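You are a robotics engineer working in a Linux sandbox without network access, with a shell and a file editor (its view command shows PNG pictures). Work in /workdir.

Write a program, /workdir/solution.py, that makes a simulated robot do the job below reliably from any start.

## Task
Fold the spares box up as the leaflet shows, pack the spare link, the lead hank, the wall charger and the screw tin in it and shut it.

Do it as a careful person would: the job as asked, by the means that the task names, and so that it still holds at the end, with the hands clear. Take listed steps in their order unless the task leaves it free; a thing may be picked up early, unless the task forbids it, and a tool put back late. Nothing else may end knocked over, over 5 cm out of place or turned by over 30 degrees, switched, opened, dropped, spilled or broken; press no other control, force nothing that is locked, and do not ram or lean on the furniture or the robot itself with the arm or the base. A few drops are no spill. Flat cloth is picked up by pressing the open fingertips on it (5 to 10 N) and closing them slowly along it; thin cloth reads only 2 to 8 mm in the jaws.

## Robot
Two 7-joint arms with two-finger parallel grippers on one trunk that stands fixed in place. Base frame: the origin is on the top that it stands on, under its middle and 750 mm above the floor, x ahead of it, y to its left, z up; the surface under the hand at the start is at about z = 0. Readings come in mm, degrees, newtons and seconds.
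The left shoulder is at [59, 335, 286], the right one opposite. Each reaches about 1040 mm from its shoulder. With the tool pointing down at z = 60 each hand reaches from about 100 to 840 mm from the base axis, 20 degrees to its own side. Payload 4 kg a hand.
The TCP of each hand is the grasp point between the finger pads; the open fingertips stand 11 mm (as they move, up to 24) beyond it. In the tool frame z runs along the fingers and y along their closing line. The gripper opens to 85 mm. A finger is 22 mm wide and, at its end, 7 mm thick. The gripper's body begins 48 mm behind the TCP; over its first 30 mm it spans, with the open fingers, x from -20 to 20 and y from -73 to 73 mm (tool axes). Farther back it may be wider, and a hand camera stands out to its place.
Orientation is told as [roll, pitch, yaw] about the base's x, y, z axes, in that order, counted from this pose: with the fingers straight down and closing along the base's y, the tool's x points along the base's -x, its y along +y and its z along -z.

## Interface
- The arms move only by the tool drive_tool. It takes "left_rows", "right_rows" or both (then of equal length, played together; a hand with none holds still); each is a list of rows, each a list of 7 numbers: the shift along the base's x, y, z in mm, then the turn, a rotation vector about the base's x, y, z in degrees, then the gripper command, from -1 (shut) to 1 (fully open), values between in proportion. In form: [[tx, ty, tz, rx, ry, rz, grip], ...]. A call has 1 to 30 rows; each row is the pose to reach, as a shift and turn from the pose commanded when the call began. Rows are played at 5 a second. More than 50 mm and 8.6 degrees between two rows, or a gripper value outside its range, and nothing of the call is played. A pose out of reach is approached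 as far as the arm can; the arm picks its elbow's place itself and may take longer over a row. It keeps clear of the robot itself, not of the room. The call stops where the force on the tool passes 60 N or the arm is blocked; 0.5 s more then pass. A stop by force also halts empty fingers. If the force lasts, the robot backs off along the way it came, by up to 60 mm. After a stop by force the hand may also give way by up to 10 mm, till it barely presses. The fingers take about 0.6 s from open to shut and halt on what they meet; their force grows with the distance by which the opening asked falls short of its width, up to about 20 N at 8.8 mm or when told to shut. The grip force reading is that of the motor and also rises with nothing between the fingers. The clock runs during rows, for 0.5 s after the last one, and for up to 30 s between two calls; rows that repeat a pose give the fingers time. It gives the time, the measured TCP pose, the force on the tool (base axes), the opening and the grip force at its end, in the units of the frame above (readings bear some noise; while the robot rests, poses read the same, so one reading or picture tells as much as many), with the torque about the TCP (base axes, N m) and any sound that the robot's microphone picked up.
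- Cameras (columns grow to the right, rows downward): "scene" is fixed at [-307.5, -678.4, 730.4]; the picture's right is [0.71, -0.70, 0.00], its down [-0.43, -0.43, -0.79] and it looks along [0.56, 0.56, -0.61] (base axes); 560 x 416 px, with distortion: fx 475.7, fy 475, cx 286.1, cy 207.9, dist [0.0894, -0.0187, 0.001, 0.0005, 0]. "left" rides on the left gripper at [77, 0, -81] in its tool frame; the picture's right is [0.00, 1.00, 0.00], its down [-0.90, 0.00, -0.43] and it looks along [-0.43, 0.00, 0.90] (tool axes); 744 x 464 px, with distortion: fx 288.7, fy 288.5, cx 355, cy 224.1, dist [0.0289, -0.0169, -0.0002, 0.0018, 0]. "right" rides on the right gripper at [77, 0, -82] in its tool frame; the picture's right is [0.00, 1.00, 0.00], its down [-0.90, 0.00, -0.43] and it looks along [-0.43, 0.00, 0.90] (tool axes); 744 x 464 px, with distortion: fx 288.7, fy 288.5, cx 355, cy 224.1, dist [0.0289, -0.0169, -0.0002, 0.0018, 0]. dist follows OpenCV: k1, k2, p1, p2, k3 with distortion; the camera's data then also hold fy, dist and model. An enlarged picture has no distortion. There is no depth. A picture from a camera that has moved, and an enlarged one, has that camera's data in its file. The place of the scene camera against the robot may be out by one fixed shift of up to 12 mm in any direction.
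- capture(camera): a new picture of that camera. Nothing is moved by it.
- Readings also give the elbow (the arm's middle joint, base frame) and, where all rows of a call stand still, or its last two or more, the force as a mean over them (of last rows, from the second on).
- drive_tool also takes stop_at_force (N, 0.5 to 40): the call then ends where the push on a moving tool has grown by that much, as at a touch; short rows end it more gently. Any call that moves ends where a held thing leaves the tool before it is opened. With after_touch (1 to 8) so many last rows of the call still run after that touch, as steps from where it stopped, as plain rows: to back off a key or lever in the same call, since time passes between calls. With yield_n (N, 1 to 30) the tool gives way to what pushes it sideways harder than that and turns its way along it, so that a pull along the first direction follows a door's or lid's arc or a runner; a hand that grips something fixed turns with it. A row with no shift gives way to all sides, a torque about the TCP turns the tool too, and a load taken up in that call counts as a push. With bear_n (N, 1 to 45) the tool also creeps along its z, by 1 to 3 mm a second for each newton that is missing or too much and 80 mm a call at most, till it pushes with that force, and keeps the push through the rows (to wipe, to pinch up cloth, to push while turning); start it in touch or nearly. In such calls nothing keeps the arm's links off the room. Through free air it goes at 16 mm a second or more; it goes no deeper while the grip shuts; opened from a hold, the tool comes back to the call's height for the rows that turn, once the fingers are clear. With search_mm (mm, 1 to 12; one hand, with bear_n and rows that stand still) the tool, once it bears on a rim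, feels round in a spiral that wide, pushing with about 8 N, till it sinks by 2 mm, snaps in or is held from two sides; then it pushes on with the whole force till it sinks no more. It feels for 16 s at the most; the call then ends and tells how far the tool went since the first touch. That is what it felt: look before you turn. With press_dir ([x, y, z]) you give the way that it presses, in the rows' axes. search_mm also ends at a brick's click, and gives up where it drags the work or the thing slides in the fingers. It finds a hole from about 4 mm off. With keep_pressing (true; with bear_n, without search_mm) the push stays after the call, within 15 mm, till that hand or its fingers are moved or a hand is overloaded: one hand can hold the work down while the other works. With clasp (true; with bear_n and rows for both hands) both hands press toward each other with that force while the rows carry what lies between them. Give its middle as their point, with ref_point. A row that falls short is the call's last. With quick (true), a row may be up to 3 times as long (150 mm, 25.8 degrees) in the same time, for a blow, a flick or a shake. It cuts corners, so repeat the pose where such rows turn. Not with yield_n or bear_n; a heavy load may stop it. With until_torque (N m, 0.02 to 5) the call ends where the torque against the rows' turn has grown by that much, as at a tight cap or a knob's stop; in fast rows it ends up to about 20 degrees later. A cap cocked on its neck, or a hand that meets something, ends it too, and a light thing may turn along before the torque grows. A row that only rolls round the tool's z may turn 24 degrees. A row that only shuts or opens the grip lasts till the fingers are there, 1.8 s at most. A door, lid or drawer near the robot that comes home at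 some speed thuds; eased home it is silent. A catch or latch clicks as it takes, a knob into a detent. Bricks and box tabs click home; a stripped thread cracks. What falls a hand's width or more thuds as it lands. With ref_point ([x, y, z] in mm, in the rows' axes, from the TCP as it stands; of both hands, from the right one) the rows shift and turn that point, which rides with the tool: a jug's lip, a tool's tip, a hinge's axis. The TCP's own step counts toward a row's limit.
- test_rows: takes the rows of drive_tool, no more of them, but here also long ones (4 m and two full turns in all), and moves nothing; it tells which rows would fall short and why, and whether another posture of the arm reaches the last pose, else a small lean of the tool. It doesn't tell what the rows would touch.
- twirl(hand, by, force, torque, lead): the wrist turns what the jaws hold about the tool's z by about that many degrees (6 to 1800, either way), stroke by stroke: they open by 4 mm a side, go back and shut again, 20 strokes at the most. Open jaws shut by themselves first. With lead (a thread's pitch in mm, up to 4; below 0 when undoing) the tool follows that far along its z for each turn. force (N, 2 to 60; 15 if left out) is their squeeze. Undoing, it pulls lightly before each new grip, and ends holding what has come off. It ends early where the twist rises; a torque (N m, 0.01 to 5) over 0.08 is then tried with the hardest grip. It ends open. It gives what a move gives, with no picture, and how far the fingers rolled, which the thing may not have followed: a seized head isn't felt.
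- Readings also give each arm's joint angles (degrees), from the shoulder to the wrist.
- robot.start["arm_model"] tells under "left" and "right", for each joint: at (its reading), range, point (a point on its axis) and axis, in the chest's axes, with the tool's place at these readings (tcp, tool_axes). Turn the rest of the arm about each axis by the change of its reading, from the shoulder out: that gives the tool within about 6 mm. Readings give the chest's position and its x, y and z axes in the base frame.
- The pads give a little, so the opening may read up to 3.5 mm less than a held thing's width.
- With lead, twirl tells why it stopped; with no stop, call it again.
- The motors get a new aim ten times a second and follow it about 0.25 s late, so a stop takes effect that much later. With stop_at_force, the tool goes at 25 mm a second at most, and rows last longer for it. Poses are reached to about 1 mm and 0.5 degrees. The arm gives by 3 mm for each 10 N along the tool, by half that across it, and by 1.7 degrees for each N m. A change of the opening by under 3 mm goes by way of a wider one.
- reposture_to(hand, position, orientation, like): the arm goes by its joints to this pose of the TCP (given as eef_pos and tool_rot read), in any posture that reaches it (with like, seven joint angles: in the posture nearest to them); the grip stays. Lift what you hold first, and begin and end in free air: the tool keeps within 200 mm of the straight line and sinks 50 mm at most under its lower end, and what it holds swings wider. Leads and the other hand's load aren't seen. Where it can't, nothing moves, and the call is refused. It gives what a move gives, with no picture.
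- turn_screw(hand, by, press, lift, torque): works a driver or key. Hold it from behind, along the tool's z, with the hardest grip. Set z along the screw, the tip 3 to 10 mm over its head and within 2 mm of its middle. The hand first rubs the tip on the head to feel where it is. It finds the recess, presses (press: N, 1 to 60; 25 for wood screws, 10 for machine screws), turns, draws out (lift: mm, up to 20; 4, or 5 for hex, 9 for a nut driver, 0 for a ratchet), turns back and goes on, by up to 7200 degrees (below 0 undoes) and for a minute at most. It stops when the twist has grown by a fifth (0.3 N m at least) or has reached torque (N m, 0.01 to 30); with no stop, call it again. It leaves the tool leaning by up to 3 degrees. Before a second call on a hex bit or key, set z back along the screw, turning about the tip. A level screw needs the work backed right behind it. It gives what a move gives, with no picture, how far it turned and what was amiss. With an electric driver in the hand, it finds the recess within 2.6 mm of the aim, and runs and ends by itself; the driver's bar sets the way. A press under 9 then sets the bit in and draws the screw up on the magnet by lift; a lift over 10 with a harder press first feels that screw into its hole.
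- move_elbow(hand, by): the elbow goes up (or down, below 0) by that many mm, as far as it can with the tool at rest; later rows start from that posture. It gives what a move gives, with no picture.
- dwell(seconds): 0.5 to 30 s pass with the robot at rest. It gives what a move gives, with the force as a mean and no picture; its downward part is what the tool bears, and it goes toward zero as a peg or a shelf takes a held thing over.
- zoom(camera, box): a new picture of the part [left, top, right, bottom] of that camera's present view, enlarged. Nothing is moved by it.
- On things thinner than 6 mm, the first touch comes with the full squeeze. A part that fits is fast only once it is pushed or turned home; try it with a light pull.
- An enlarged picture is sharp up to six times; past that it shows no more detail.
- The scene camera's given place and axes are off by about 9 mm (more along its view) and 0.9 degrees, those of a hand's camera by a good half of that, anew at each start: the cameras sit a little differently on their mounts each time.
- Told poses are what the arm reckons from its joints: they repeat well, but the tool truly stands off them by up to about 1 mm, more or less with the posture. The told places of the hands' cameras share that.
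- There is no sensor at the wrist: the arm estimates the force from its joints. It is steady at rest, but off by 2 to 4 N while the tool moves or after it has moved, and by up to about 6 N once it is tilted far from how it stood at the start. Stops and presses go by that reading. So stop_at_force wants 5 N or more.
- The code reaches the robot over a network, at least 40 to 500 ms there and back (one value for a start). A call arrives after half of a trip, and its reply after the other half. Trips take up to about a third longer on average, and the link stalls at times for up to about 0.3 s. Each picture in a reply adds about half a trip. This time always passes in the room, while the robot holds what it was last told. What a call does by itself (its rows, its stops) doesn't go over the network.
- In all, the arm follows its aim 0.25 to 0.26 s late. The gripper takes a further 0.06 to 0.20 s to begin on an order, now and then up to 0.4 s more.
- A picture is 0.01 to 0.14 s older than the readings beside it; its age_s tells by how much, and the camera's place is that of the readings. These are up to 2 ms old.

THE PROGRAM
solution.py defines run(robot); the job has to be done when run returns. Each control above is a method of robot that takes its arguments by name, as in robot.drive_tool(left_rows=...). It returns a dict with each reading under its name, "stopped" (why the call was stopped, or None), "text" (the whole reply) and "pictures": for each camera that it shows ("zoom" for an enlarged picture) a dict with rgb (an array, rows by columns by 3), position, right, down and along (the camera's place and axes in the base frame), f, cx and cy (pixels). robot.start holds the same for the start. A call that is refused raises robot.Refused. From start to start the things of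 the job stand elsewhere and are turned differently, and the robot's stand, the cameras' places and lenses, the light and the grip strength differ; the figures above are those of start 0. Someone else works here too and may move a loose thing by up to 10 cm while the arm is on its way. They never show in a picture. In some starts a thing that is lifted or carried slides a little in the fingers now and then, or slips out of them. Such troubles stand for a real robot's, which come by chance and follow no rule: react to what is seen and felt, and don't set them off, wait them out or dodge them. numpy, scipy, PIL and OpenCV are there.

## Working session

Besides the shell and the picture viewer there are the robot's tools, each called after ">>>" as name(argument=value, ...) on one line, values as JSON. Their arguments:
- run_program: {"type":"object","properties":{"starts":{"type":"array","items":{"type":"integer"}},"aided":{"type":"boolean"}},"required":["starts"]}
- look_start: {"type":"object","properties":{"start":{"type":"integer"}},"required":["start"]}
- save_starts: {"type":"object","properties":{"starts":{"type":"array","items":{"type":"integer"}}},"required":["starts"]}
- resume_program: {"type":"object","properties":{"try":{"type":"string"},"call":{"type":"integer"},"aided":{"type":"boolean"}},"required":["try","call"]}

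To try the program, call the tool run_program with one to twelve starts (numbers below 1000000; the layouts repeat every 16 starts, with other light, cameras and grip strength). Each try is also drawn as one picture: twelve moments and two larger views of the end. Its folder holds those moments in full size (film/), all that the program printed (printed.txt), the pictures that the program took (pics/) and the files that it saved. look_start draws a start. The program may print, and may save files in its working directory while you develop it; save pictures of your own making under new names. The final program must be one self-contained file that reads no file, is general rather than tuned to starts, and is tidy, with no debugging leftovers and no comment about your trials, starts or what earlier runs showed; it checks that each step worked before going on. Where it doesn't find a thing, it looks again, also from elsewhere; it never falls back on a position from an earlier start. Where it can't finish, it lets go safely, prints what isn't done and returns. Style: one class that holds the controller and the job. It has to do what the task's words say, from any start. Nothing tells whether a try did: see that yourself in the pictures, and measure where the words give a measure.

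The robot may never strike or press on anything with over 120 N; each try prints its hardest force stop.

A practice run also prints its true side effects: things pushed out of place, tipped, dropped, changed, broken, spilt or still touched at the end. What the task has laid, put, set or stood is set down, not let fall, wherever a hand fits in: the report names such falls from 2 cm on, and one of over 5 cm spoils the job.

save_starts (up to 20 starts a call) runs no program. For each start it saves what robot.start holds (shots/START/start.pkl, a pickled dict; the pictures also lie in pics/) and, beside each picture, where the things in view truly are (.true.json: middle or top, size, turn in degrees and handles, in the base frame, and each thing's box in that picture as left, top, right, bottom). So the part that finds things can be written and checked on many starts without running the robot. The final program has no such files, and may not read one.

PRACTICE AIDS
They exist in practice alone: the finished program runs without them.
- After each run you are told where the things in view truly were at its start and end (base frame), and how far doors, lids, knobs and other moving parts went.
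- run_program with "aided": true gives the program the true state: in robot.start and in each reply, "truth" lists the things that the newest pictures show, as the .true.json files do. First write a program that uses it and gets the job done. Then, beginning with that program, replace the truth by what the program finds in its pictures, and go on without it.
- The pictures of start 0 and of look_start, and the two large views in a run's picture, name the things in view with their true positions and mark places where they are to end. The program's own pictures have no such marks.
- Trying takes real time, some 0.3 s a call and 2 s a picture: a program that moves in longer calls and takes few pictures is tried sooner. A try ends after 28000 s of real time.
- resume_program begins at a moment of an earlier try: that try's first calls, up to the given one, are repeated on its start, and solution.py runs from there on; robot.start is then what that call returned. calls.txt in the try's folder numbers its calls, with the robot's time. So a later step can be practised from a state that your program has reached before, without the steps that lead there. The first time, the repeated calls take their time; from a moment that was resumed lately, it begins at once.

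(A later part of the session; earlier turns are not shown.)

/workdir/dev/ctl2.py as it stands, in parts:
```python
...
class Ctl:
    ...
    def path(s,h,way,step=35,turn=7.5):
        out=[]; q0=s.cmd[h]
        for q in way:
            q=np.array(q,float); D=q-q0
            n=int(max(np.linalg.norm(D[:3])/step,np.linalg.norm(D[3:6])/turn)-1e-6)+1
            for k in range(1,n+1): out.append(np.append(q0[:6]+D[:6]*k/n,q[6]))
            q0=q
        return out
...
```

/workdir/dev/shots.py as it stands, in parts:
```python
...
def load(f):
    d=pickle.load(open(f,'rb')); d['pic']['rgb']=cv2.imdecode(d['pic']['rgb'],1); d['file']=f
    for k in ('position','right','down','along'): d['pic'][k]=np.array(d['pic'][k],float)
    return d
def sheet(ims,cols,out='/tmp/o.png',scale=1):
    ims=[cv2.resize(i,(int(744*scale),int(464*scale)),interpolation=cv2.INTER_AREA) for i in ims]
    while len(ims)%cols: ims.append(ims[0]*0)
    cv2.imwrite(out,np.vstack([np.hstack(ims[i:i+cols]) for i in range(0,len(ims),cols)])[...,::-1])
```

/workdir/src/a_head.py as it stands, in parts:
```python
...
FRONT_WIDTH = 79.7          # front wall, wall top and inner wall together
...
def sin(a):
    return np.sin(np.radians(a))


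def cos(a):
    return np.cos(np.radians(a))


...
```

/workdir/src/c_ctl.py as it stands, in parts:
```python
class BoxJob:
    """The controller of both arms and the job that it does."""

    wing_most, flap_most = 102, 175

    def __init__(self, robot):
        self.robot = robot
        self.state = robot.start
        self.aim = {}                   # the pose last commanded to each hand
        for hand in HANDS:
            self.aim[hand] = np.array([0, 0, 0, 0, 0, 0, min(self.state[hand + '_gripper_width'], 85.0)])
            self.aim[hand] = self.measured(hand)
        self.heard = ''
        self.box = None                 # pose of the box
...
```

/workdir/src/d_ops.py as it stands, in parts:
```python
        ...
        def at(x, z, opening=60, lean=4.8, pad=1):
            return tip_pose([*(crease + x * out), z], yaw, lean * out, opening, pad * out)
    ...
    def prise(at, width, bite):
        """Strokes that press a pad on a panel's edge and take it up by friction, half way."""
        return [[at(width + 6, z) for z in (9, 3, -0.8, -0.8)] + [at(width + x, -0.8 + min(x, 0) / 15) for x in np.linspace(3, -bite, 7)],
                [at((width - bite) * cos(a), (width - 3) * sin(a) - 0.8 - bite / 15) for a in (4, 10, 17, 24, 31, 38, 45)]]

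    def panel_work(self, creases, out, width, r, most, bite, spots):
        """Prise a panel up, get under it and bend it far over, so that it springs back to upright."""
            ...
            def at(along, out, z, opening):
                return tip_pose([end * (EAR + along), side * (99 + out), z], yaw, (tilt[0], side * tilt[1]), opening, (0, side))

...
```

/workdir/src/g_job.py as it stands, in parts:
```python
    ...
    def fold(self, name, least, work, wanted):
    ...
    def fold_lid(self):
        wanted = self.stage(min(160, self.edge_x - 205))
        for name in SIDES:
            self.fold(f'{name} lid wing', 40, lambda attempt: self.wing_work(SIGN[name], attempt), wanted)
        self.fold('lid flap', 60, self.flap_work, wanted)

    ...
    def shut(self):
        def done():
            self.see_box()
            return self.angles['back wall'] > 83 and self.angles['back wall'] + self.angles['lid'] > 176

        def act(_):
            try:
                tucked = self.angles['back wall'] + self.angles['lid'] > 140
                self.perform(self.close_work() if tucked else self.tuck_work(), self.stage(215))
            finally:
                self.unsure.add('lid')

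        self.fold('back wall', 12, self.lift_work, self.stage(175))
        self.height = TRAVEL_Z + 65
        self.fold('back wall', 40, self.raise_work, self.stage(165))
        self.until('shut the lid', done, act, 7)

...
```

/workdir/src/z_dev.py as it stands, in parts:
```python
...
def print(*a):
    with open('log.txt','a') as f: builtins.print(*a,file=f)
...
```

```bash
cd /workdir; cat src/d_ops.py; cat src/e_things.py; cat src/t4.py; cat dev/shots.py dev/base.py; cat sm.sh mk2.sh
```

```text
    # ------------------------------------------------------------------ the strokes of each fold

    @staticmethod
    def across(crease, out, camera):
        """A maker of poses whose outer pad (or inner one) is x outside a crease and z above the table."""
        out = np.array(out, float)
        yaw = np.degrees(np.arctan2(out[1], out[0])) + 90 * camera

        def at(x, z, opening=60, lean=4.8, pad=1):
            return tip_pose([*(crease + x * out), z], yaw, lean * out, opening, pad * out)
        return at

    @staticmethod
    def prise(at, width, bite):
        """Strokes that press a pad on a panel's edge and take it up by friction, half way."""
        return [[at(width + 6, z) for z in (9, 3, -0.8, -0.8)] + [at(width + x, -0.8 + min(x, 0) / 15) for x in np.linspace(3, -bite, 7)],
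                [at((width - bite) * cos(a), (width - 3) * sin(a) - 0.8 - bite / 15) for a in (4, 10, 17, 24, 31, 38, 45)]]

    def panel_work(self, creases, out, width, r, most, bite, spots):
        """Prise a panel up, get under it and bend it far over, so that it springs back to upright."""
        ways = []
        for (rank, crease), camera in itertools.product(enumerate(creases), (1, -1)):
            at = self.across(crease, out, camera)

            def over(a):
                push = np.interp(a, (most - 25, most), (0, 7))
                return at(r * cos(a) + 1.5 * sin(a), 1.5 + r * sin(a) - 1.5 * cos(a) - push, 46)

            ways.append((rank, [
                *self.prise(at, width, bite),
                [at(0.8 * width, 0.45 * width), at(width + 4, 8), at(width + 5, 3, 46), at(width + 5, 2, 46)],
                [at(width * cos(a) - 2, max(2, width * sin(a) - 11), 46) for a in range(20, 81, 10)] + [at(1.5, r - 2, 46)],
                [*map(over, np.linspace(100, most - 28, 4)), *[over(most - a) for a in (20, 13, 6, 0, 0, 0)]],
                [*map(over, np.linspace(most - 15, 90, 5)), at(12, r, 46), at(14, r + 22, 46)]]))
        return Work(ways, holds_at(spots), [])

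    def side_work(self, side, attempt=0):
        return self.panel_work([(u, side * SIDE) for u in (45, 20, -20, -45)], (0, side), WALL, 33, 168, 14 + 3 * attempt,
                               [(u, -side * 50, CARD) for u in (-20, 0, 20)])

    def wing_work(self, side, attempt):
        return self.panel_work([(u, side * WING) for u in (176, 160)], (0, side), WING_WIDTH, 21, self.wing_most, 15 + 3 * attempt,
                               [(u, -side * 50, CARD) for u in (165, 185)])

    def flap_work(self, attempt):
        return self.panel_work([(END + WALL + LID, v) for v in (30, -30, 50, -50)], (1, 0), FLAP_WIDTH, 22.5, self.flap_most, 24 + 2 * attempt,
                               [(160, v, CARD) for v in (-50, -25, 0, 25, 50)])

    def ear_work(self, side, end):
        """Sweep an ear round, right up to the side, so that it springs back to square.

        The pad starts low and rises as it goes: else the side tips in and the ear digs into the card."""
        most = 160 if end > 0 else 152
        start = self.angles[ear_name(side, end)] - 16
        keys = np.array([(-62, 25, 41, 8), (-30, 28, 22, 8), (0, 40, 1, 9), (30, 39, -15, 14), (60, 28, -27, 20), (90, 13, -32, 24)])
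        ways = []
        for tilt, yaw in itertools.product(((0, 3), (0, -3), (0, -8), (9, -6), (-9, -6), (14, -9), (-14, -9)), (0, 180)):
            def at(along, out, z, opening):
                return tip_pose([end * (EAR + along), side * (99 + out), z], yaw, (tilt[0], side * tilt[1]), opening, (0, side))

            def pad(a):
                return at(*[np.interp(a, keys[:, 0], keys[:, k]) for k in (1, 2, 3)], 36)

            def shut(a):
                return at(35 * cos(a), 1 - 35 * sin(a), 24, 0)

            ways.append((0.4 * abs(tilt[0]) - 0.5 * tilt[1], [
                [*map(pad, np.linspace(start, 90, 11)), *map(shut, (68, 68, *np.linspace(80, most, 6)))],
                [*map(shut, range(most, 34, -20))]]))
        return Work(ways, holds_at([(u, -side * v, CARD) for u in (0, 25, -25) for v in (45, 62)]), [])

    def front_work(self, strokes, places):
        ways = [(0, strokes(self.across((-END, side * v), (-1, 0), camera)))
                for v, side, camera in itertools.product(places, (1, -1), (1, -1))]
        return Work(ways, holds_at([(u, v, CARD) for u in (0, 18) for v in (0, -25, 25, -55, 55)]), [])

    def curl_work(self, attempt):
        """Fold the inner wall flat onto the front wall, so that it springs back to a right angle.

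        Pushing along the inner wall as it rises makes its own crease give way, not the wall top's."""
        def strokes(at):
            return [self.prise(at, FRONT_WIDTH, 16)[0],
                    [at(x, z, 60, lean) for x, z, lean in ((63.5, 1, 4.5), (63, 3.5, 3), (62.5, 6.5, 0))],
                    [at(x, z, 60, lean) for x, z, lean in ((61.5, 9, -3), (60, 12, -6))],
                    [at(x, z, 60, lean) for x, z, lean in ((58, 15, -9), (55.5, 18, -12))],
                    [at(x, z, 60, lean) for x, z, lean in ((53, 21, -14), (50, 23.5, -14))],
                    [at(x, z, 60, lean) for x, z, lean in ((46, 26, -14), (42, 27, -14))],
                    [at(x, z, 60, lean) for x, z, lean in ((58, 24, -7), (74, 16, 0), (82, 10, 0))],
                    [at(*p, 60, 0) for p in ((72, 10), (66, 13), (61, 18), (56, 24), (51, 27))],
                    [at(*p, 60, 0) for p in ((46, 28), (40, 27), (34, 25))],
                    [at(*p, 60, 0) for p in ((29, 22), (25, 18), (22, 13))],
                    [at(*p, 60, 0) for p in ((20, 9), (19, 6))],
                    [at(*p, 60, 0) for p in ((21, 15), (28, 30), (42, 34), (56, 34))]]
        return self.front_work(strokes, (32, 22, 10))

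    def roll_work(self, attempt):
        """Raise the front wall, roll the inner wall over the ears and pinch the two together."""
        width = WALL + 6 * cos(self.angles['wall top'])

        def strokes(at):
            return [[at(width + 10, 20, 68), at(width + 10, 5, 68), *self.prise(at, width, 11)[0][3:]],
                    self.prise(at, width, 11)[1],
                    [at(x, z, 60, lean) for x, z, lean in ((20, 28, 7), (15, 31, 9), (11, 34, 12), (8, 37, 15), (5, 39, 18),
                                                           (3, 41, 20), (1, 42, 22), (-1, 42.5, 23))],
                    [at(-1, 42.5, opening, 23) for opening in (55, 50, 45, 40, 36, 32, 29, 29, 29)],
                    [at(*p) for p in ((0, 40, 29, 21), (1, 37, 29, 18), (2, 34, 29, 14), (2, 32, 29, 9))],
                    [at(*p) for p in ((2, 30, 29, 4), (2, 27, 29, 0), (2, 24, 29, 0), (2, 21, 29, 0))],
                    [at(*p, 0) for p in ((2, 18, 26), (2, 15, 23), (2, 13, 19), (2, 12, 16))],
                    [at(2, 12, 12, 0), at(1, 12, 8, 0)],
                    [at(-4.5, 12, 0, 0)] * 3]
        presses = [tip_pose([-END, side * v, RIM], yaw, (0, side * lean))
                   for side, v, yaw, lean in itertools.product((1, -1), (50, 70, 80), range(0, 360, 90), (0, 7, 14, -7))]
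        return self.front_work(strokes, (45, 34, 56))._replace(presses=np.array(presses))

    def press_tabs(self, hand, press):
        """While one hand pinches the front wall, the other presses on its top till the tabs click."""
        for _ in range(3):
            if self.state[hand + '_gripper_width'] > 13:
                self.go(hand, [self.aim[hand]] * 6)
        if not 4 < self.state[hand + '_gripper_width'] < 22:
            raise Trouble('the inner wall has not rolled over')
        presser = OTHER[hand]
        u, v = from_base(self.measured(hand), self.box)
        press = placed(presser, changed(press, x=u + 2), self.box)
        self.travel(presser, changed(press, z=press[2] + 12))
        self.heard = ''
        self.go(presser, [changed(press, z=press[2] + dz) for dz in (4, 0, -4, -8)])
        pinch = self.aim[hand]
        for force in (42, 48, 51, 51, 51):
            if self.heard.count('click') < 2:
                self.bear(presser, force)
                self.go(hand, [changed(pinch, opening=self.state[hand + '_gripper_width'] + 3)] * 2)
                self.go(hand, [pinch, pinch, changed(pinch, z=pinch[2] - 4)])
        if self.heard.count('click') < 2:
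            raise Trouble('the tabs have not clicked')
        top = placed(hand, tip_pose([u, v, RIM], pinch[3] - self.box[2]), self.box)
        self.go(hand, [changed(pinch, opening=24)] * 2 + [changed(top, z=top[2] + 10, opening=w) for w in (24, 0, 0)])
        self.go(hand, [changed(top, z=top[2] + dz) for dz in (3, -2, -6, -9, -9, 0, 10)])

    @staticmethod
    def on_lid(slope, wall, along=LID, inward=-CARD / 2):
        """A point of the lid, as its distance beyond the back crease and its height."""
        return spin((WALL, 0), wall) + spin((along, inward), slope) + (0, CARD / 2)

    def lift_work(self, attempt):
        """Pinch the flap and swing the lid up, so that the back wall's crease is the first to give way."""
        start, bent = self.angles['back wall'], self.angles['lid']
        ways = []
        for v, camera in itertools.product((30, -30, 55, -55), (1, -1)):
            at = self.across((END, v), (1, 0), camera)

            def held(wall, opening=0, above=0):
                return at(*self.on_lid(wall + bent, wall, LID + 1, 11 + above), opening, max(-wall - bent, -36), 0)

            ways.append((0, [[held(start, 30, 30), held(start, 30), held(start, 14), *[held(start)] * 3],
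                             [held(wall) for wall in np.linspace(start, 68 + 8 * attempt, 16)],
                             [held(wall) for wall in range(62, 25, -6)],
                             [held(26, 20), held(26, 36), held(26, 36, 30)]]))
        return Work(ways, holds_at([(-END + 2, v, RIM) for v in (80, -80, 55, -55)]))

    def raise_work(self, attempt):
        """Push the lifted lid upright from behind; it springs back half way."""
        start, bent = self.angles['back wall'], self.angles['lid']
        ways = []
        for v in (0, 30, -30):
            def at(wall, behind=0):
                x, z = self.on_lid(wall + bent, wall)
                return tip_pose([END + x + FINGER / 2 + behind, v, max(z - 36, 6)], 0)

            ways.append((abs(v) / 4, [[at(start, 14), *map(at, np.linspace(start, 90, 16))], [*map(at, range(82, 41, -8)), at(42, 6)]]))
        return Work(ways, holds_at([(-END + 2, v, RIM) for v in (80, -80, 55, -55)]))

    def tuck_work(self):
        """Push the lid up and over, then bring it down with both hands, each with a finger outside a wing.

        The wings spring outward against the sides, and that is what holds the lid down."""
        bent = self.angles['lid']
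        start = self.angles['back wall'] + bent

        def at(side, slope, squeeze=0, behind=0, above=0):
            wall = min(slope - bent, 90)
            x, z = self.on_lid(slope, wall, 87) if slope > 90 else self.on_lid(slope, wall) - (0, np.interp(slope, (30, 90), (50, 36)))
            along, inward = np.array([[cos(slope), 0, sin(slope)], [-sin(slope), 0, cos(slope)]])
            reach = np.interp(slope, (70, 120, 152, 168), (0, 1, 1, 0))
            jaw = reach * (16 * along + (13.5 + 3 * squeeze) * inward) + [0, side * (60 - 19 * squeeze), 0]   # from pad to pad
            opening = 63.5 - 16.5 * squeeze
            tilt = np.interp(slope, (70, 120, 130, 148), (0, 22, 22, 13))
            across = side * jaw / np.linalg.norm(jaw)
            wide = np.cross(across, [-sin(tilt), 0, -cos(tilt)])
            axes = np.column_stack([wide, across, np.cross(wide, across)])
            axes /= np.linalg.norm(axes, axis=0)
            ahead, back = np.array([[edge, -side * opening / 2, tip_length(opening)] for edge in (11, -11)]) @ axes.T
            tcp = [END + x + behind, side * 47, max(z, 4) + above] - ahead - inward * max((back - ahead) @ inward, 0)
            return np.array([*tcp, *yaw_and_lean(axes), opening])

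        ways = [(0, [[at(side, start, behind=16), *[at(side, slope) for slope in np.linspace(start, 130, 22)]]]) for side in (1, -1)]
        together = {hand: [[at(side, 130, behind=6, above=6), at(side, 130)],
                           [at(side, 130, squeeze) for squeeze in (0.2, 0.4, 0.6, 0.8, 1, 1, 1)],
                           [at(side, slope, 1) for slope in range(132, 153, 2)],
                           [at(side, 152, squeeze) for squeeze in (0.8, 0.6, 0.4, 0.2, 0, 0)],
                           [at(side, slope) for slope in (155, 158, 161, 164, 164)],
                           [at(side, 164, above=above) for above in (2, 4, 7, 10, 14, 18, 24, 40)]] for hand, side in SIGN.items()}
        swept = [(END + x, v, z, 0) for slope in range(90, 135, 7) for width in (0, 26) for v in np.linspace(-85, 85, 18)
                 for x, z in [self.on_lid(slope, 90, *spin((width, 0), self.angles['lid flap']) + (LID, 0))]]
        holds = [tip_pose([-END - 1.5, v, RIM], 0, (-6, 0)) for v in (60, -60, 76, -76)]
        return Work(ways, np.array(holds), [swept], together=together)

    def join_in(self, holder, strokes):
        """The hand that held the box down goes to the lid, and both make their strokes together."""
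        first = placed(holder, strokes[holder][0], self.box)
        self.let_go(holder)
        self.go(holder, [changed(self.aim[holder], z=self.height), changed(first[0], z=self.height), *first])
        for k in range(1, len(strokes[holder])):
            if self.drive({hand: placed(hand, strokes[hand][k], self.box) for hand in HANDS}, stop_at_force=25):
                raise Trouble('the wings have met the sides')

    def close_work(self):
        """Press the lid home. The flap slides down the fingers that hold the front wall, and so gets behind it."""
        start = self.angles['back wall'] + self.angles['lid']
        ways = []
        for v, yaw in itertools.product((50, -50, 30, -30), (0, 180)):
            def at(slope, above=0, wall=90):
                x, z = self.on_lid(slope, wall, 74)
                return tip_pose([END + x - FINGER / 2, v, z + above], yaw)

            ways.append((0.05 * (50 - abs(v)), [
                [at(min(start, 170), 14), *map(at, np.linspace(min(start, 170), 173, 9))],
                [*map(at, (175, 177, 179)), *[at(180, -push, 93) for push in (1, 2.5, 2.5, 2.5)]],
                [at(180, above, 93) for above in (-1, 1, 3, 6, 20)]]))
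        holds = [tip_pose([-END, v, RIM], 0) for v in (60, -60, 72, -72)]
        return Work(ways, np.array(holds), None, alone=2)

    # ------------------------------------------------------------------ carrying the things

    def plan_carry(self, name, goals):
        """The best (hand, poses, width) to take a thing to one of the goals (x, y, angle, z), or None."""
        length, width, height = THINGS[name][0]
        start = self.things[name]
        others = [thing_balls(other, pose) for other, pose in self.things.items() if other != name]
        near, tall = [*others, self.box_balls(0)], self.box_balls(CARRY_Z - 2)
        if length == width:
            grips = [(0, a, width) for a in range(0, 360, 30)]
        else:
            grips = [(u, a, width) for a in (0, 180) for u in ((0, 14, -14) if length > 80 else (0,))]
        leans = [*[(a, 0) for a in (0, 10, -10, 20, -20, 26, -26, 32, -32)], 
                 *itertools.product((0,), (7, -7, 14, -14, 21, -21)), *itertools.product((12, -12, 24, -24), (12, -12, 21, -21))]
        options = []
        for hand, (u, a, span), lean in itertools.product(HANDS, grips, leans):
            grip = tip_pose([u, 0, height / 4 + 0.4 * abs(lean[1]) + 0.1 * abs(lean[0])], a, spin(lean, a), span)
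            take = placed(hand, grip, start)
            room = self.clearance(hand, [changed(take, opening=span + 16, z=z) for z in (take[2], 140)], near)
            cost = 0.3 * abs(lean[0]) + 0.7 * abs(lean[1]) + 0.3 * abs(u) + 0.01 * np.linalg.norm(self.home(hand)[:2] - take[:2])
            cost += 12 * sum(hand == other and np.abs(take - pose).max() < 13 for other, pose in self.shunned)
            if room > -4:
                options.append((min(room, 12) - cost, cost, room, hand, grip, take, span, a))
        best, top = None, -np.inf
        for bound, cost, room, hand, grip, take, span, a in sorted(options, key=lambda option: -option[0]):
            if bound <= top:
                break
            room = min(room, *[from_pole(hand, changed(take, z=z)) - 12 for z in (take[2], TRAVEL_Z)])
            for goal, flip in itertools.product(goals if room > -4 else (), (0, 180)):
                if bound <= top:
                    break
                end = np.array([*goal[:2], goal[2] + flip - (a if length == width else 0)])
                put = placed(hand, grip, end) + [0, 0, goal[3] - 1, 0, 0, 0, 0]
                up, over = (changed(pose, z=take[2] + CARRY_Z) for pose in (take, put))
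                beside = to_base([from_base(put, self.box)[0], np.sign(from_base(take, self.box)[1]) * 165], self.box)
                ways = [[up, over]] + [[up, changed(pose, x=beside[0], y=beside[1]), over] for pose in (over, up)]
                for way in ways:
                    path = in_steps(up, way, 25)
                    for pose in path:       # the lean turns with the hand, so that the thing stays level
                        pose[4:6] = spin(take[4:6], pose[3] - take[3])
                    load = np.vstack([thing_balls(name, (*pose[:2], start[2] + pose[3] - take[3]), CARRY_Z) for pose in path])
                    least = min(room, self.clearance(hand, [*path, put], [tall]), gaps(load, tall),
                                self.clearance(hand, [changed(put, opening=span + 10)], others) + 6,
                                self.free_room(load))
                    score = min(least, 12) - cost - 0.01 * abs(put[3] - take[3]) - 0.5 * (len(way) - 2)
                    if least > -4 and score > top:
                        best, top = (hand, np.array([take, *path, put]), span), score
        return best

    def carry(self, name, goals):
        """Take a thing and set it down at one of the goals, or else where it can be taken anew."""
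        for _ in range(4):
            plan = self.plan_carry(name, goals) or self.plan_carry(name, self.free_spots(name, [self.box]))
            if plan is None:
                raise Trouble(f'no hand can carry the {name}')
            hand, path, span = plan
            self.shunned.append((hand, path[0].copy()))
            self.make_way(hand, path)
            self.travel(hand, changed(path[0], z=120, opening=span + 16))
            before = self.things[name]
            self.see_thing(name, hand)
            if np.linalg.norm(self.things[name][:2] - before[:2]) < 2 and abs(wrap(self.things[name][2] - before[2], 180)) < 4:
                break
            self.shunned.pop()
        else:
            raise Trouble(f'the {name} does not stay where it was seen')
        take = changed(path[0], opening=span + 16)
        self.go(hand, [changed(take, z=take[2] + 26)])
        if self.go(hand, [take], stop_at_force=15):
            raise Trouble(f'a finger has met something beside the {name}')
        path[:, 6] = 0
        self.go(hand, [path[0]] * 4)
        held = self.state[hand + '_gripper_width']
        if not 0.6 * span < held < span + 6:
            self.go(hand, [take] * 3)
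            raise Trouble(f'the hand has missed the {name}')
        self.load = hand
        self.go(hand, path[1:-1], 25, carrying=True)
        if abs(self.state[hand + '_gripper_width'] - held) > 6:
            raise Slipped(f'the {name} has slipped')
        self.go(hand, [changed(path[-1], z=path[-1, 2] + 24)], carrying=True)
        self.set_down(hand, path[-1, 2])
        self.things[name] = np.array([*path[-1, :2], self.things[name][2] + path[-1, 3] - path[0, 3]])
        self.go_home(hand)

    def set_down(self, hand, z):
        """Lower what the hand holds until it stands, then let go of it."""
        self.go(hand, [changed(self.aim[hand], z=z)], carrying=True, stop_at_force=10)
        self.load = None
        self.go(hand, [changed(self.aim[hand], opening=min(self.state[hand + '_gripper_width'] + 11, 85))] * 3)

    def free_spots(self, name, boxes):
        """Places on the table for a thing, nearest first, that leave room for the box at these poses."""
        card = np.vstack([to_base(self.footprint(), box) for box in (*boxes, self.box)])
        taken = np.vstack([np.column_stack([card, np.full((len(card), 2), (10, 0))]),
                           *[thing_balls(*item) for item in self.things.items()]])
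        spots = []
        for spot in itertools.product(range(150, int(min(self.edge_x, self.wall_x)) - 70, 25), range(-300, 301, 15), (0, 90), [0]):
            body = thing_balls(name, spot)
            if gaps(body, taken) > 35 and np.abs(body[:, 1] - boxes[-1][1]).min() > 200 and self.box_room(body[:, :2], np.zeros(3)) > 60:
                spots.append(spot)
        return sorted(spots, key=lambda spot: np.linalg.norm(self.things[name][:2] - spot[:2]))[:16]

    def clear_table(self, boxes, balls=None):
        """Lay aside what is in the way of the box at these poses, or of the fingers. True if there was any."""
        card = np.vstack([to_base(self.footprint(), box) for box in boxes])
        zone = np.column_stack([card, np.full((len(card), 2), (10, 0))])
        for name, pose in self.things.items():
            body = thing_balls(name, pose)
            if name not in self.packed and (gaps(body, zone) < 3 or (balls is not None and gaps(body, balls) < 0)):
                self.carry(name, self.free_spots(name, boxes))
                return True
        return False
def run(robot):
    c=Aided(robot); c.take()
    try: c.do()
    except Trouble as e: print('GAVE UP',e)
    for dt in (5,30):
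        c.state=c.robot.dwell(seconds=dt); c.note(c.robot.capture(camera='scene')); print('after',dt,{k:c.truth[k]['now'] for k in ('lid','back wall','lid flap','left lid wing','right lid wing')},'lid' in c.now)
    print('END calls',c.calls,c.state['time'],c.angles); c.snap((0,0,30),100)
import pickle,glob,cv2,numpy as np
def load(f):
    d=pickle.load(open(f,'rb')); d['pic']['rgb']=cv2.imdecode(d['pic']['rgb'],1); d['file']=f
    for k in ('position','right','down','along'): d['pic'][k]=np.array(d['pic'][k],float)
    return d
def sheet(ims,cols,out='/tmp/o.png',scale=1):
    ims=[cv2.resize(i,(int(744*scale),int(464*scale)),interpolation=cv2.INTER_AREA) for i in ims]
    while len(ims)%cols: ims.append(ims[0]*0)
    cv2.imwrite(out,np.vstack([np.hstack(ims[i:i+cols]) for i in range(0,len(ims),cols)])[...,::-1])
import numpy as np, cv2, pickle, json
from scipy.spatial.transform import Rotation as Rot
R0 = np.diag([-1.0, 1.0, -1.0])
def rot_of(rpy):
    return Rot.from_euler('xyz', rpy, degrees=True).as_matrix() @ R0
def rv(v): return Rot.from_rotvec(np.radians(v)).as_matrix()
def project(cam, P):
    d = np.asarray(P, float) - cam['position']
    z = d @ np.asarray(cam['along']); z = np.maximum(z, 1e-3)
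    x = d @ np.asarray(cam['right']) / z; y = d @ np.asarray(cam['down']) / z
    if cam.get('dist') is not None:
        k1,k2,p1,p2,k3 = cam['dist']
        r2 = np.minimum(x*x+y*y, 2.5)
        s = 1+r2*(k1+r2*(k2+r2*k3))
        x, y = x*s+2*p1*x*y+p2*(r2+2*x*x), y*s+p1*(r2+2*y*y)+2*p2*x*y
    return np.stack([cam['f']*x+cam['cx'], cam.get('fy',cam['f'])*y+cam['cy']], -1)
def ortho(cam, origin, ex, ey, w, h, res):
    u,v = np.meshgrid(np.arange(int(w/res))*res, np.arange(int(h/res))*res)
    P = np.asarray(origin,float)+u[...,None]*np.asarray(ex,float)+v[...,None]*np.asarray(ey,float)
    uv = project(cam,P).astype(np.float32)
    return cv2.remap(cam['rgb'],uv[...,0],uv[...,1],cv2.INTER_CUBIC)
def loadpic(p):
    from PIL import Image
    c = json.load(open(p[:-4]+'.json')); 
    for k in ('position','right','down','along'): c[k]=np.array(c[k])
    c['rgb']=np.array(Image.open(p).convert('RGB')); return c
#!/bin/bash
# summary of a run number
for d in /workdir/runs/$1_start*; do echo -n "#### ${d##*_}: "; grep -E "^==|While|GAVE|END|REFUSED|click|Traceback|Error" $d/log.txt $d/printed.txt -h | cut -c1-110 | sed -E 's/ call [0-9]+//; s/== (fold|pack) the //; s/.*click.*/CLICK/; s/While trying to [a-z ]*: /!/; s/\{.*//' | uniq -c | sed -E 's/^ *1 //; s/^ *//' | tr '\n' '|' | sed -E 's/(left|right) (side|back ear|front ear|lid wing)\|/./g' | cut -c1-700; echo; done
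#!/bin/bash
cd /workdir/src; cat [a-y]_*.py z_dev.py "$@" > ../solution.py; python3 -m pyflakes ../solution.py 2>/dev/null | head
```

```bash
cd /workdir; cp -r src src_bak6; python3 - <<'E'
import re
def sub(f,a,b,n=1):
    s=open(f).read(); assert s.count(a)>=1,(f,a); open(f,'w').write(s.replace(a,b))
sub('src/g_job.py',"self.fold('back wall', 40,","self.fold('back wall', 30,")
sub('src/g_job.py',"lid wing', 40,","lid wing', 35,")
sub('src/c_ctl.py',"    wing_most, flap_most = 102, 175\n\n","")
sub('src/d_ops.py',"self.wing_most","102"); sub('src/d_ops.py',"self.flap_most","175")
sub('src/d_ops.py','''    def prise(at, width, bite):
        """Strokes that press a pad on a panel's edge and take it up by friction, half way."""
        return [[at(width + 6, z) for z in (9, 3, -0.8, -0.8)] + [at(width + x, -0.8 + min(x, 0) / 15) for x in np.linspace(3, -bite, 7)],
                [at((width - bite) * cos(a), (width - 3) * sin(a) - 0.8 - bite / 15) for a in (4, 10, 17, 24, 31, 38, 45)]]
''','''    def prise(at, width, bite, attempt):
        """Strokes that press a pad on a panel's edge and take it up by friction, half way."""
        low = -2 - attempt
        return [[at(width + 6, z) for z in (9, 3, low, low)] + [at(width + x, low + min(x, 0) / 15) for x in np.linspace(3, -bite, 7)],
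                [at((width - bite) * cos(a), (width - 3) * sin(a) + np.interp(a, (0, 20), (low, -0.8)) - bite / 15)
                 for a in (4, 10, 17, 24, 31, 38, 45)]]
''')
sub('src/d_ops.py',"def panel_work(self, creases, out, width, r, most, bite, spots):","def panel_work(self, creases, out, width, r, most, bite, attempt, spots):")
sub('src/d_ops.py',"*self.prise(at, width, bite),","*self.prise(at, width, bite + 2 * attempt, attempt),")
sub('src/d_ops.py',"14 + 3 * attempt,","14, attempt,"); sub('src/d_ops.py',"15 + 3 * attempt,","15, attempt,"); sub('src/d_ops.py',"24 + 2 * attempt,","24, attempt,")
sub('src/d_ops.py',"self.prise(at, FRONT_WIDTH, 16)","self.prise(at, FRONT_WIDTH, 16, attempt)")
sub('src/d_ops.py',"self.prise(at, width, 11)","self.prise(at, width, 11, attempt)")
E
ls runs/074_start24 | head -20; ls runs/074_start24/shot_* | wc -l; ls runs/*/shot_000.pkl | wc -l; ls runs/*/shot_*.pkl | wc -l; du -sh runs; df -h . | tail -1
python3 - <<'E'
import sys; sys.path.insert(0,'/workdir/dev')
from shots import *
for f in sorted(glob.glob('/workdir/runs/074_start24/shot_*.pkl')):
    d=load(f); print(f[-7:-4],d['kind'],d['hand'][0],end=' | ')
print(d['pic'].keys(), {k:v for k,v in d['pic'].items() if k!='rgb'})
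E
```

```text
calls.txt
film
film.png
log.txt
pics
printed.txt
shot_000.pkl
shot_001.pkl
shot_002.pkl
shot_003.pkl
shot_004.pkl
shot_005.pkl
shot_006.pkl
shot_007.pkl
shot_008.pkl
shot_009.pkl
shot_010.pkl
shot_011.pkl
shot_012.pkl
shot_013.pkl
99
48
3009
3.2G	runs
/dev/vda        252G  4.6G   77G   6% /
000 home l | 001 home r | 002 flat l | 003 cal l | 004 flat r | 005 cal r | 006 box l | 007 box r | 008 check r | 009 box l | 010 box r | 011 check l | 012 box l | 013 box r | 014 check l | 015 box l | 016 box r | 017 check l | 018 box l | 019 box r | 020 check l | 021 box l | 022 box r | 023 check r | 024 box l | 025 box r | 026 check r | 027 box l | 028 box r | 029 check l | 030 box l | 031 box r | 032 check r | 033 box l | 034 box r | 035 check l | 036 box l | 037 box r | 038 check l | 039 box l | 040 box r | 041 check r | 042 box l | 043 box r | 044 check r | 045 box l | 046 box r | 047 check l | 048 box l | 049 box r | 050 check l | 051 box l | 052 box r | 053 check r | 054 box l | 055 box r | 056 things l | 057 things r | 058 thing spare link r | 059 box l | 060 box r | 061 things l | 062 things r | 063 thing lead hank r | 064 box l | 065 box r | 066 things l | 067 things r | 068 thing wall charger l | 069 box l | 070 box r | 071 things l | 072 things r | 073 thing screw tin l | 074 box l | 075 box r | 076 things l | 077 things r | 078 check r | 079 box l | 080 box r | 081 check r | 082 box l | 083 box r | 084 check r | 085 box l | 086 box r | 087 check r | 088 box l | 089 box r | 090 check l | 091 box l | 092 box r | 093 check r | 094 box l | 095 box r | 096 check r | 097 box l | 098 box r | dict_keys(['position', 'right', 'down', 'along', 'f', 'cx', 'cy', 'age_s', 'rgb']) {'position': array([ 151.6, -190.2,  425.7]), 'right': array([-1.8e-03,  1.0e+00, -2.0e-04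]), 'down': array([0.9718, 0.0019, 0.2356]), 'along': array([ 2.356e-01,  2.000e-04, -9.718e-01]), 'f': 598.2, 'cx': -43.2, 'cy': 208.4, 'age_s': 0.042}
```

```bash
cd /workdir; python3 - <<'E'
import sys; sys.path.insert(0,'/workdir/dev')
from shots import *
L=lambda r,n: load(f'/workdir/runs/{r}/shot_{n:03d}.pkl')['pic']['rgb']
sheet([L('074_start24',n) for n in (0,1,3,5,2,4)],2,'/tmp/o.png')
sheet([L('074_start24',n) for n in (9,10,18,19,27,28,36,37)],2,'/tmp/o2.png')
E
```

```text
(no output)
```

View /tmp/o.png

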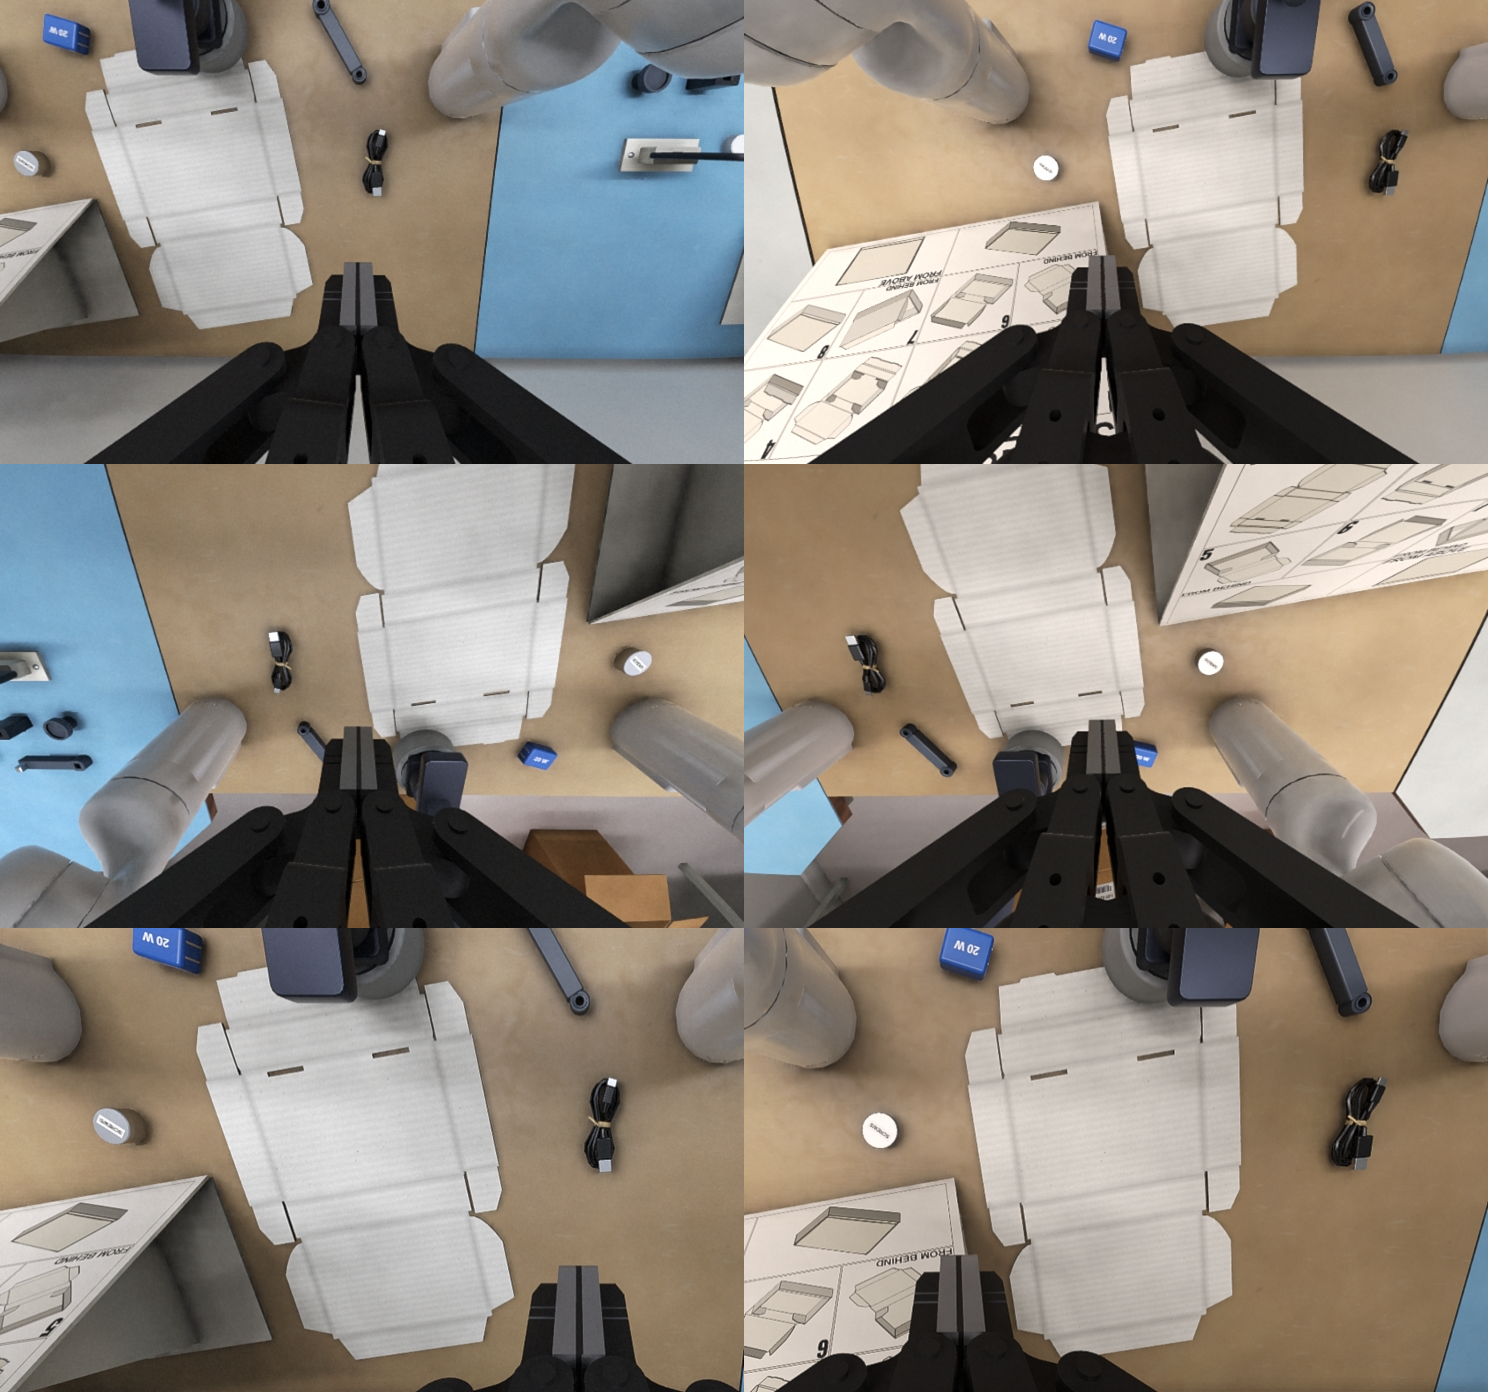

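View /tmp/o2.png

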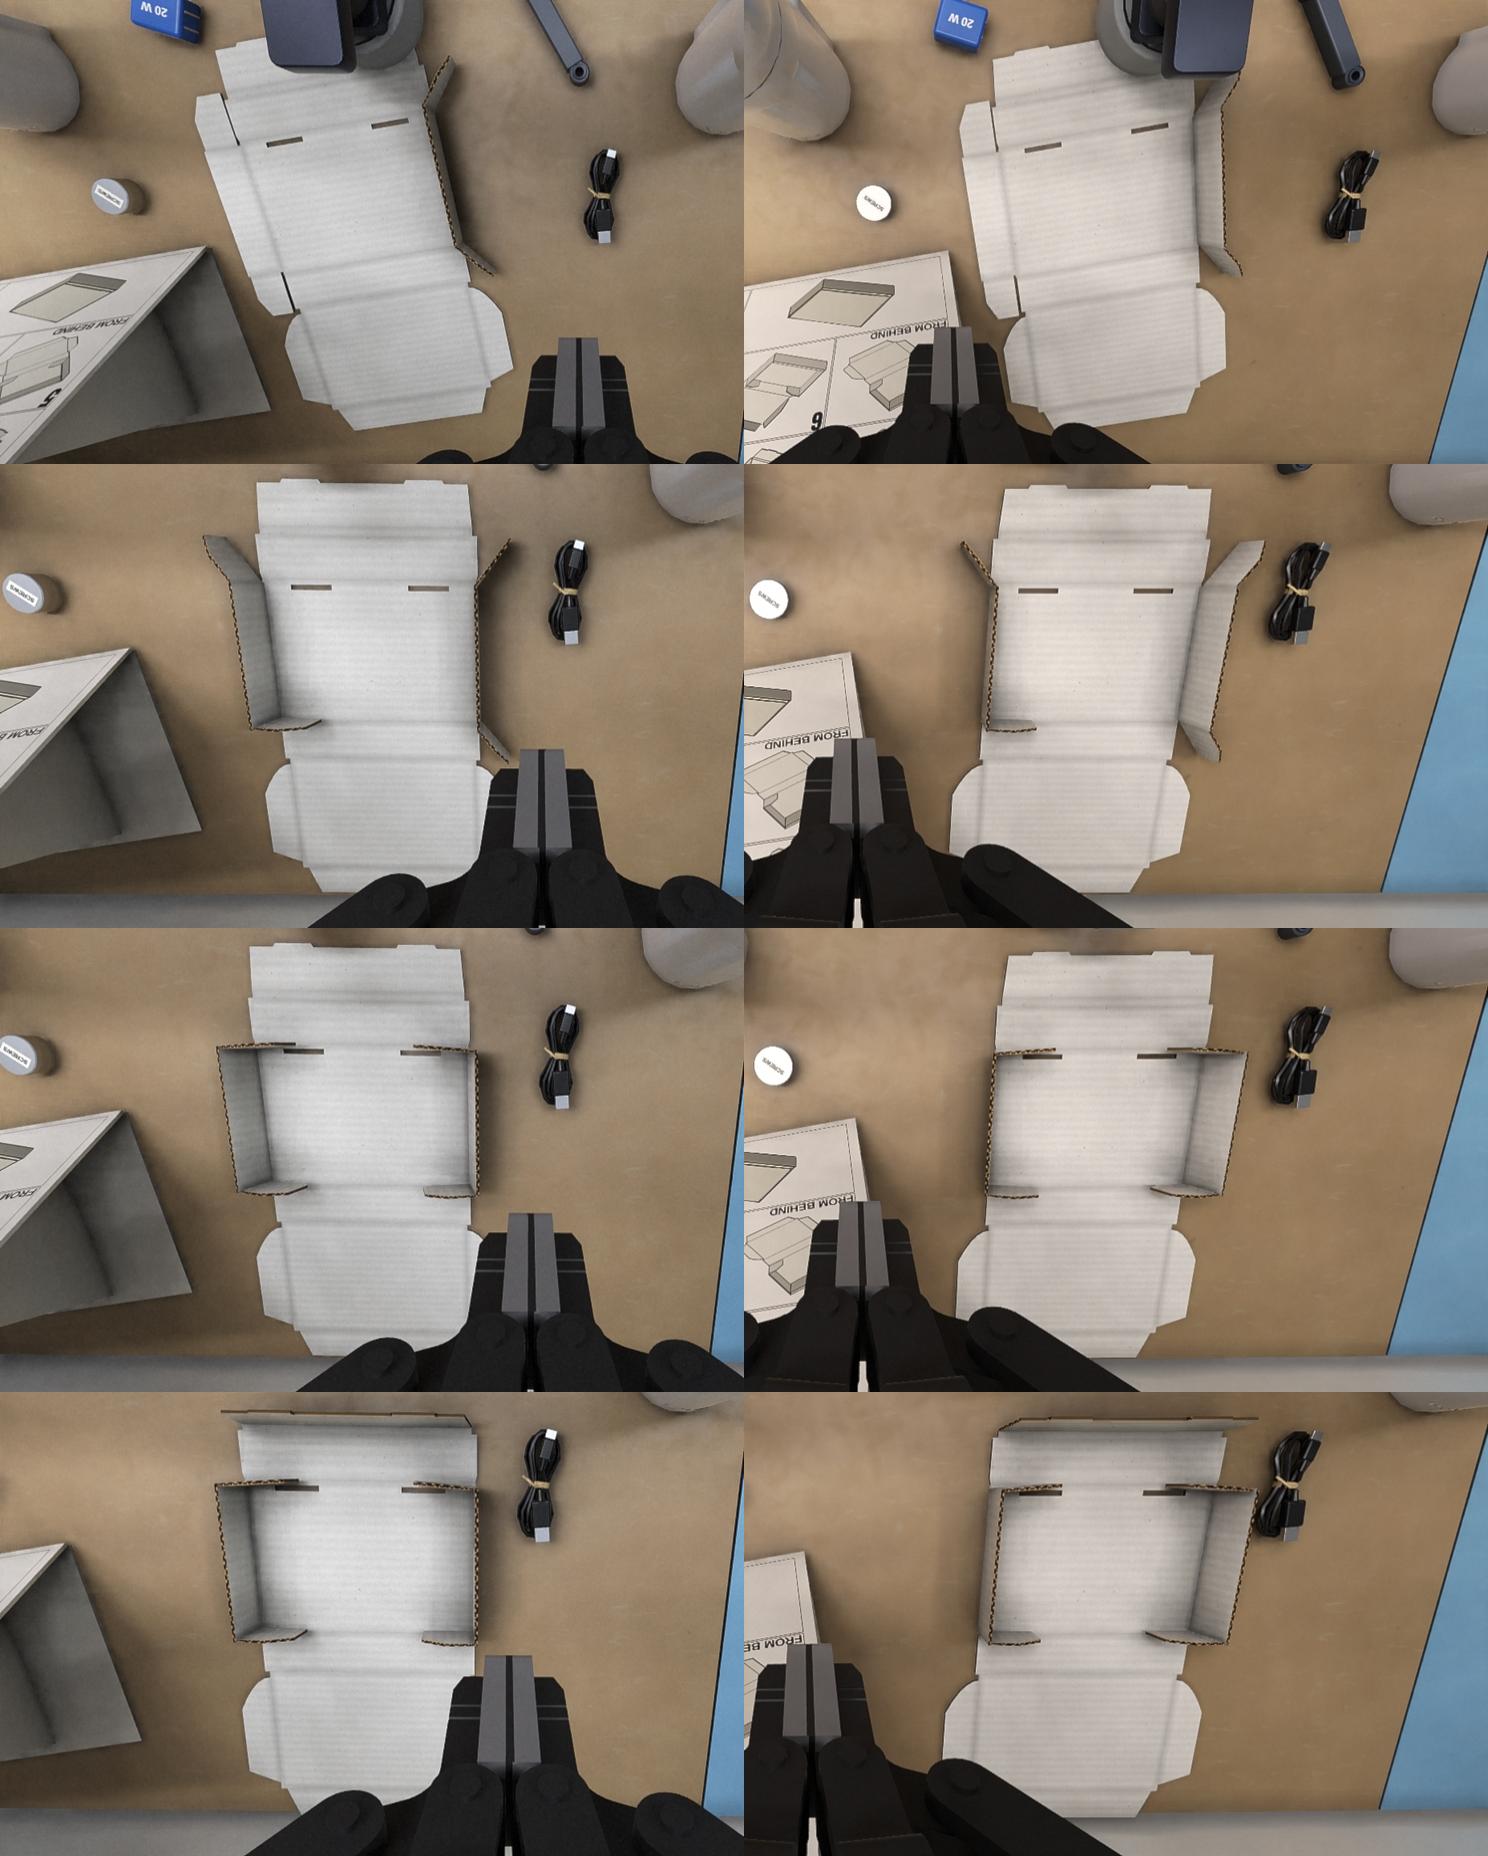

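```bash
cd /workdir; python3 - <<'E'
import sys; sys.path.insert(0,'/workdir/dev')
from shots import *
L=lambda r,n: load(f'/workdir/runs/{r}/shot_{n:03d}.pkl')['pic']['rgb']
sheet([L('074_start24',n) for n in (42,43,54,55,74,75,79,80)],2,'/tmp/o.png')
sheet([L('074_start24',n) for n in (85,86,91,92,94,95,97,98)],2,'/tmp/o2.png')
E
```

```text
(no output)
```

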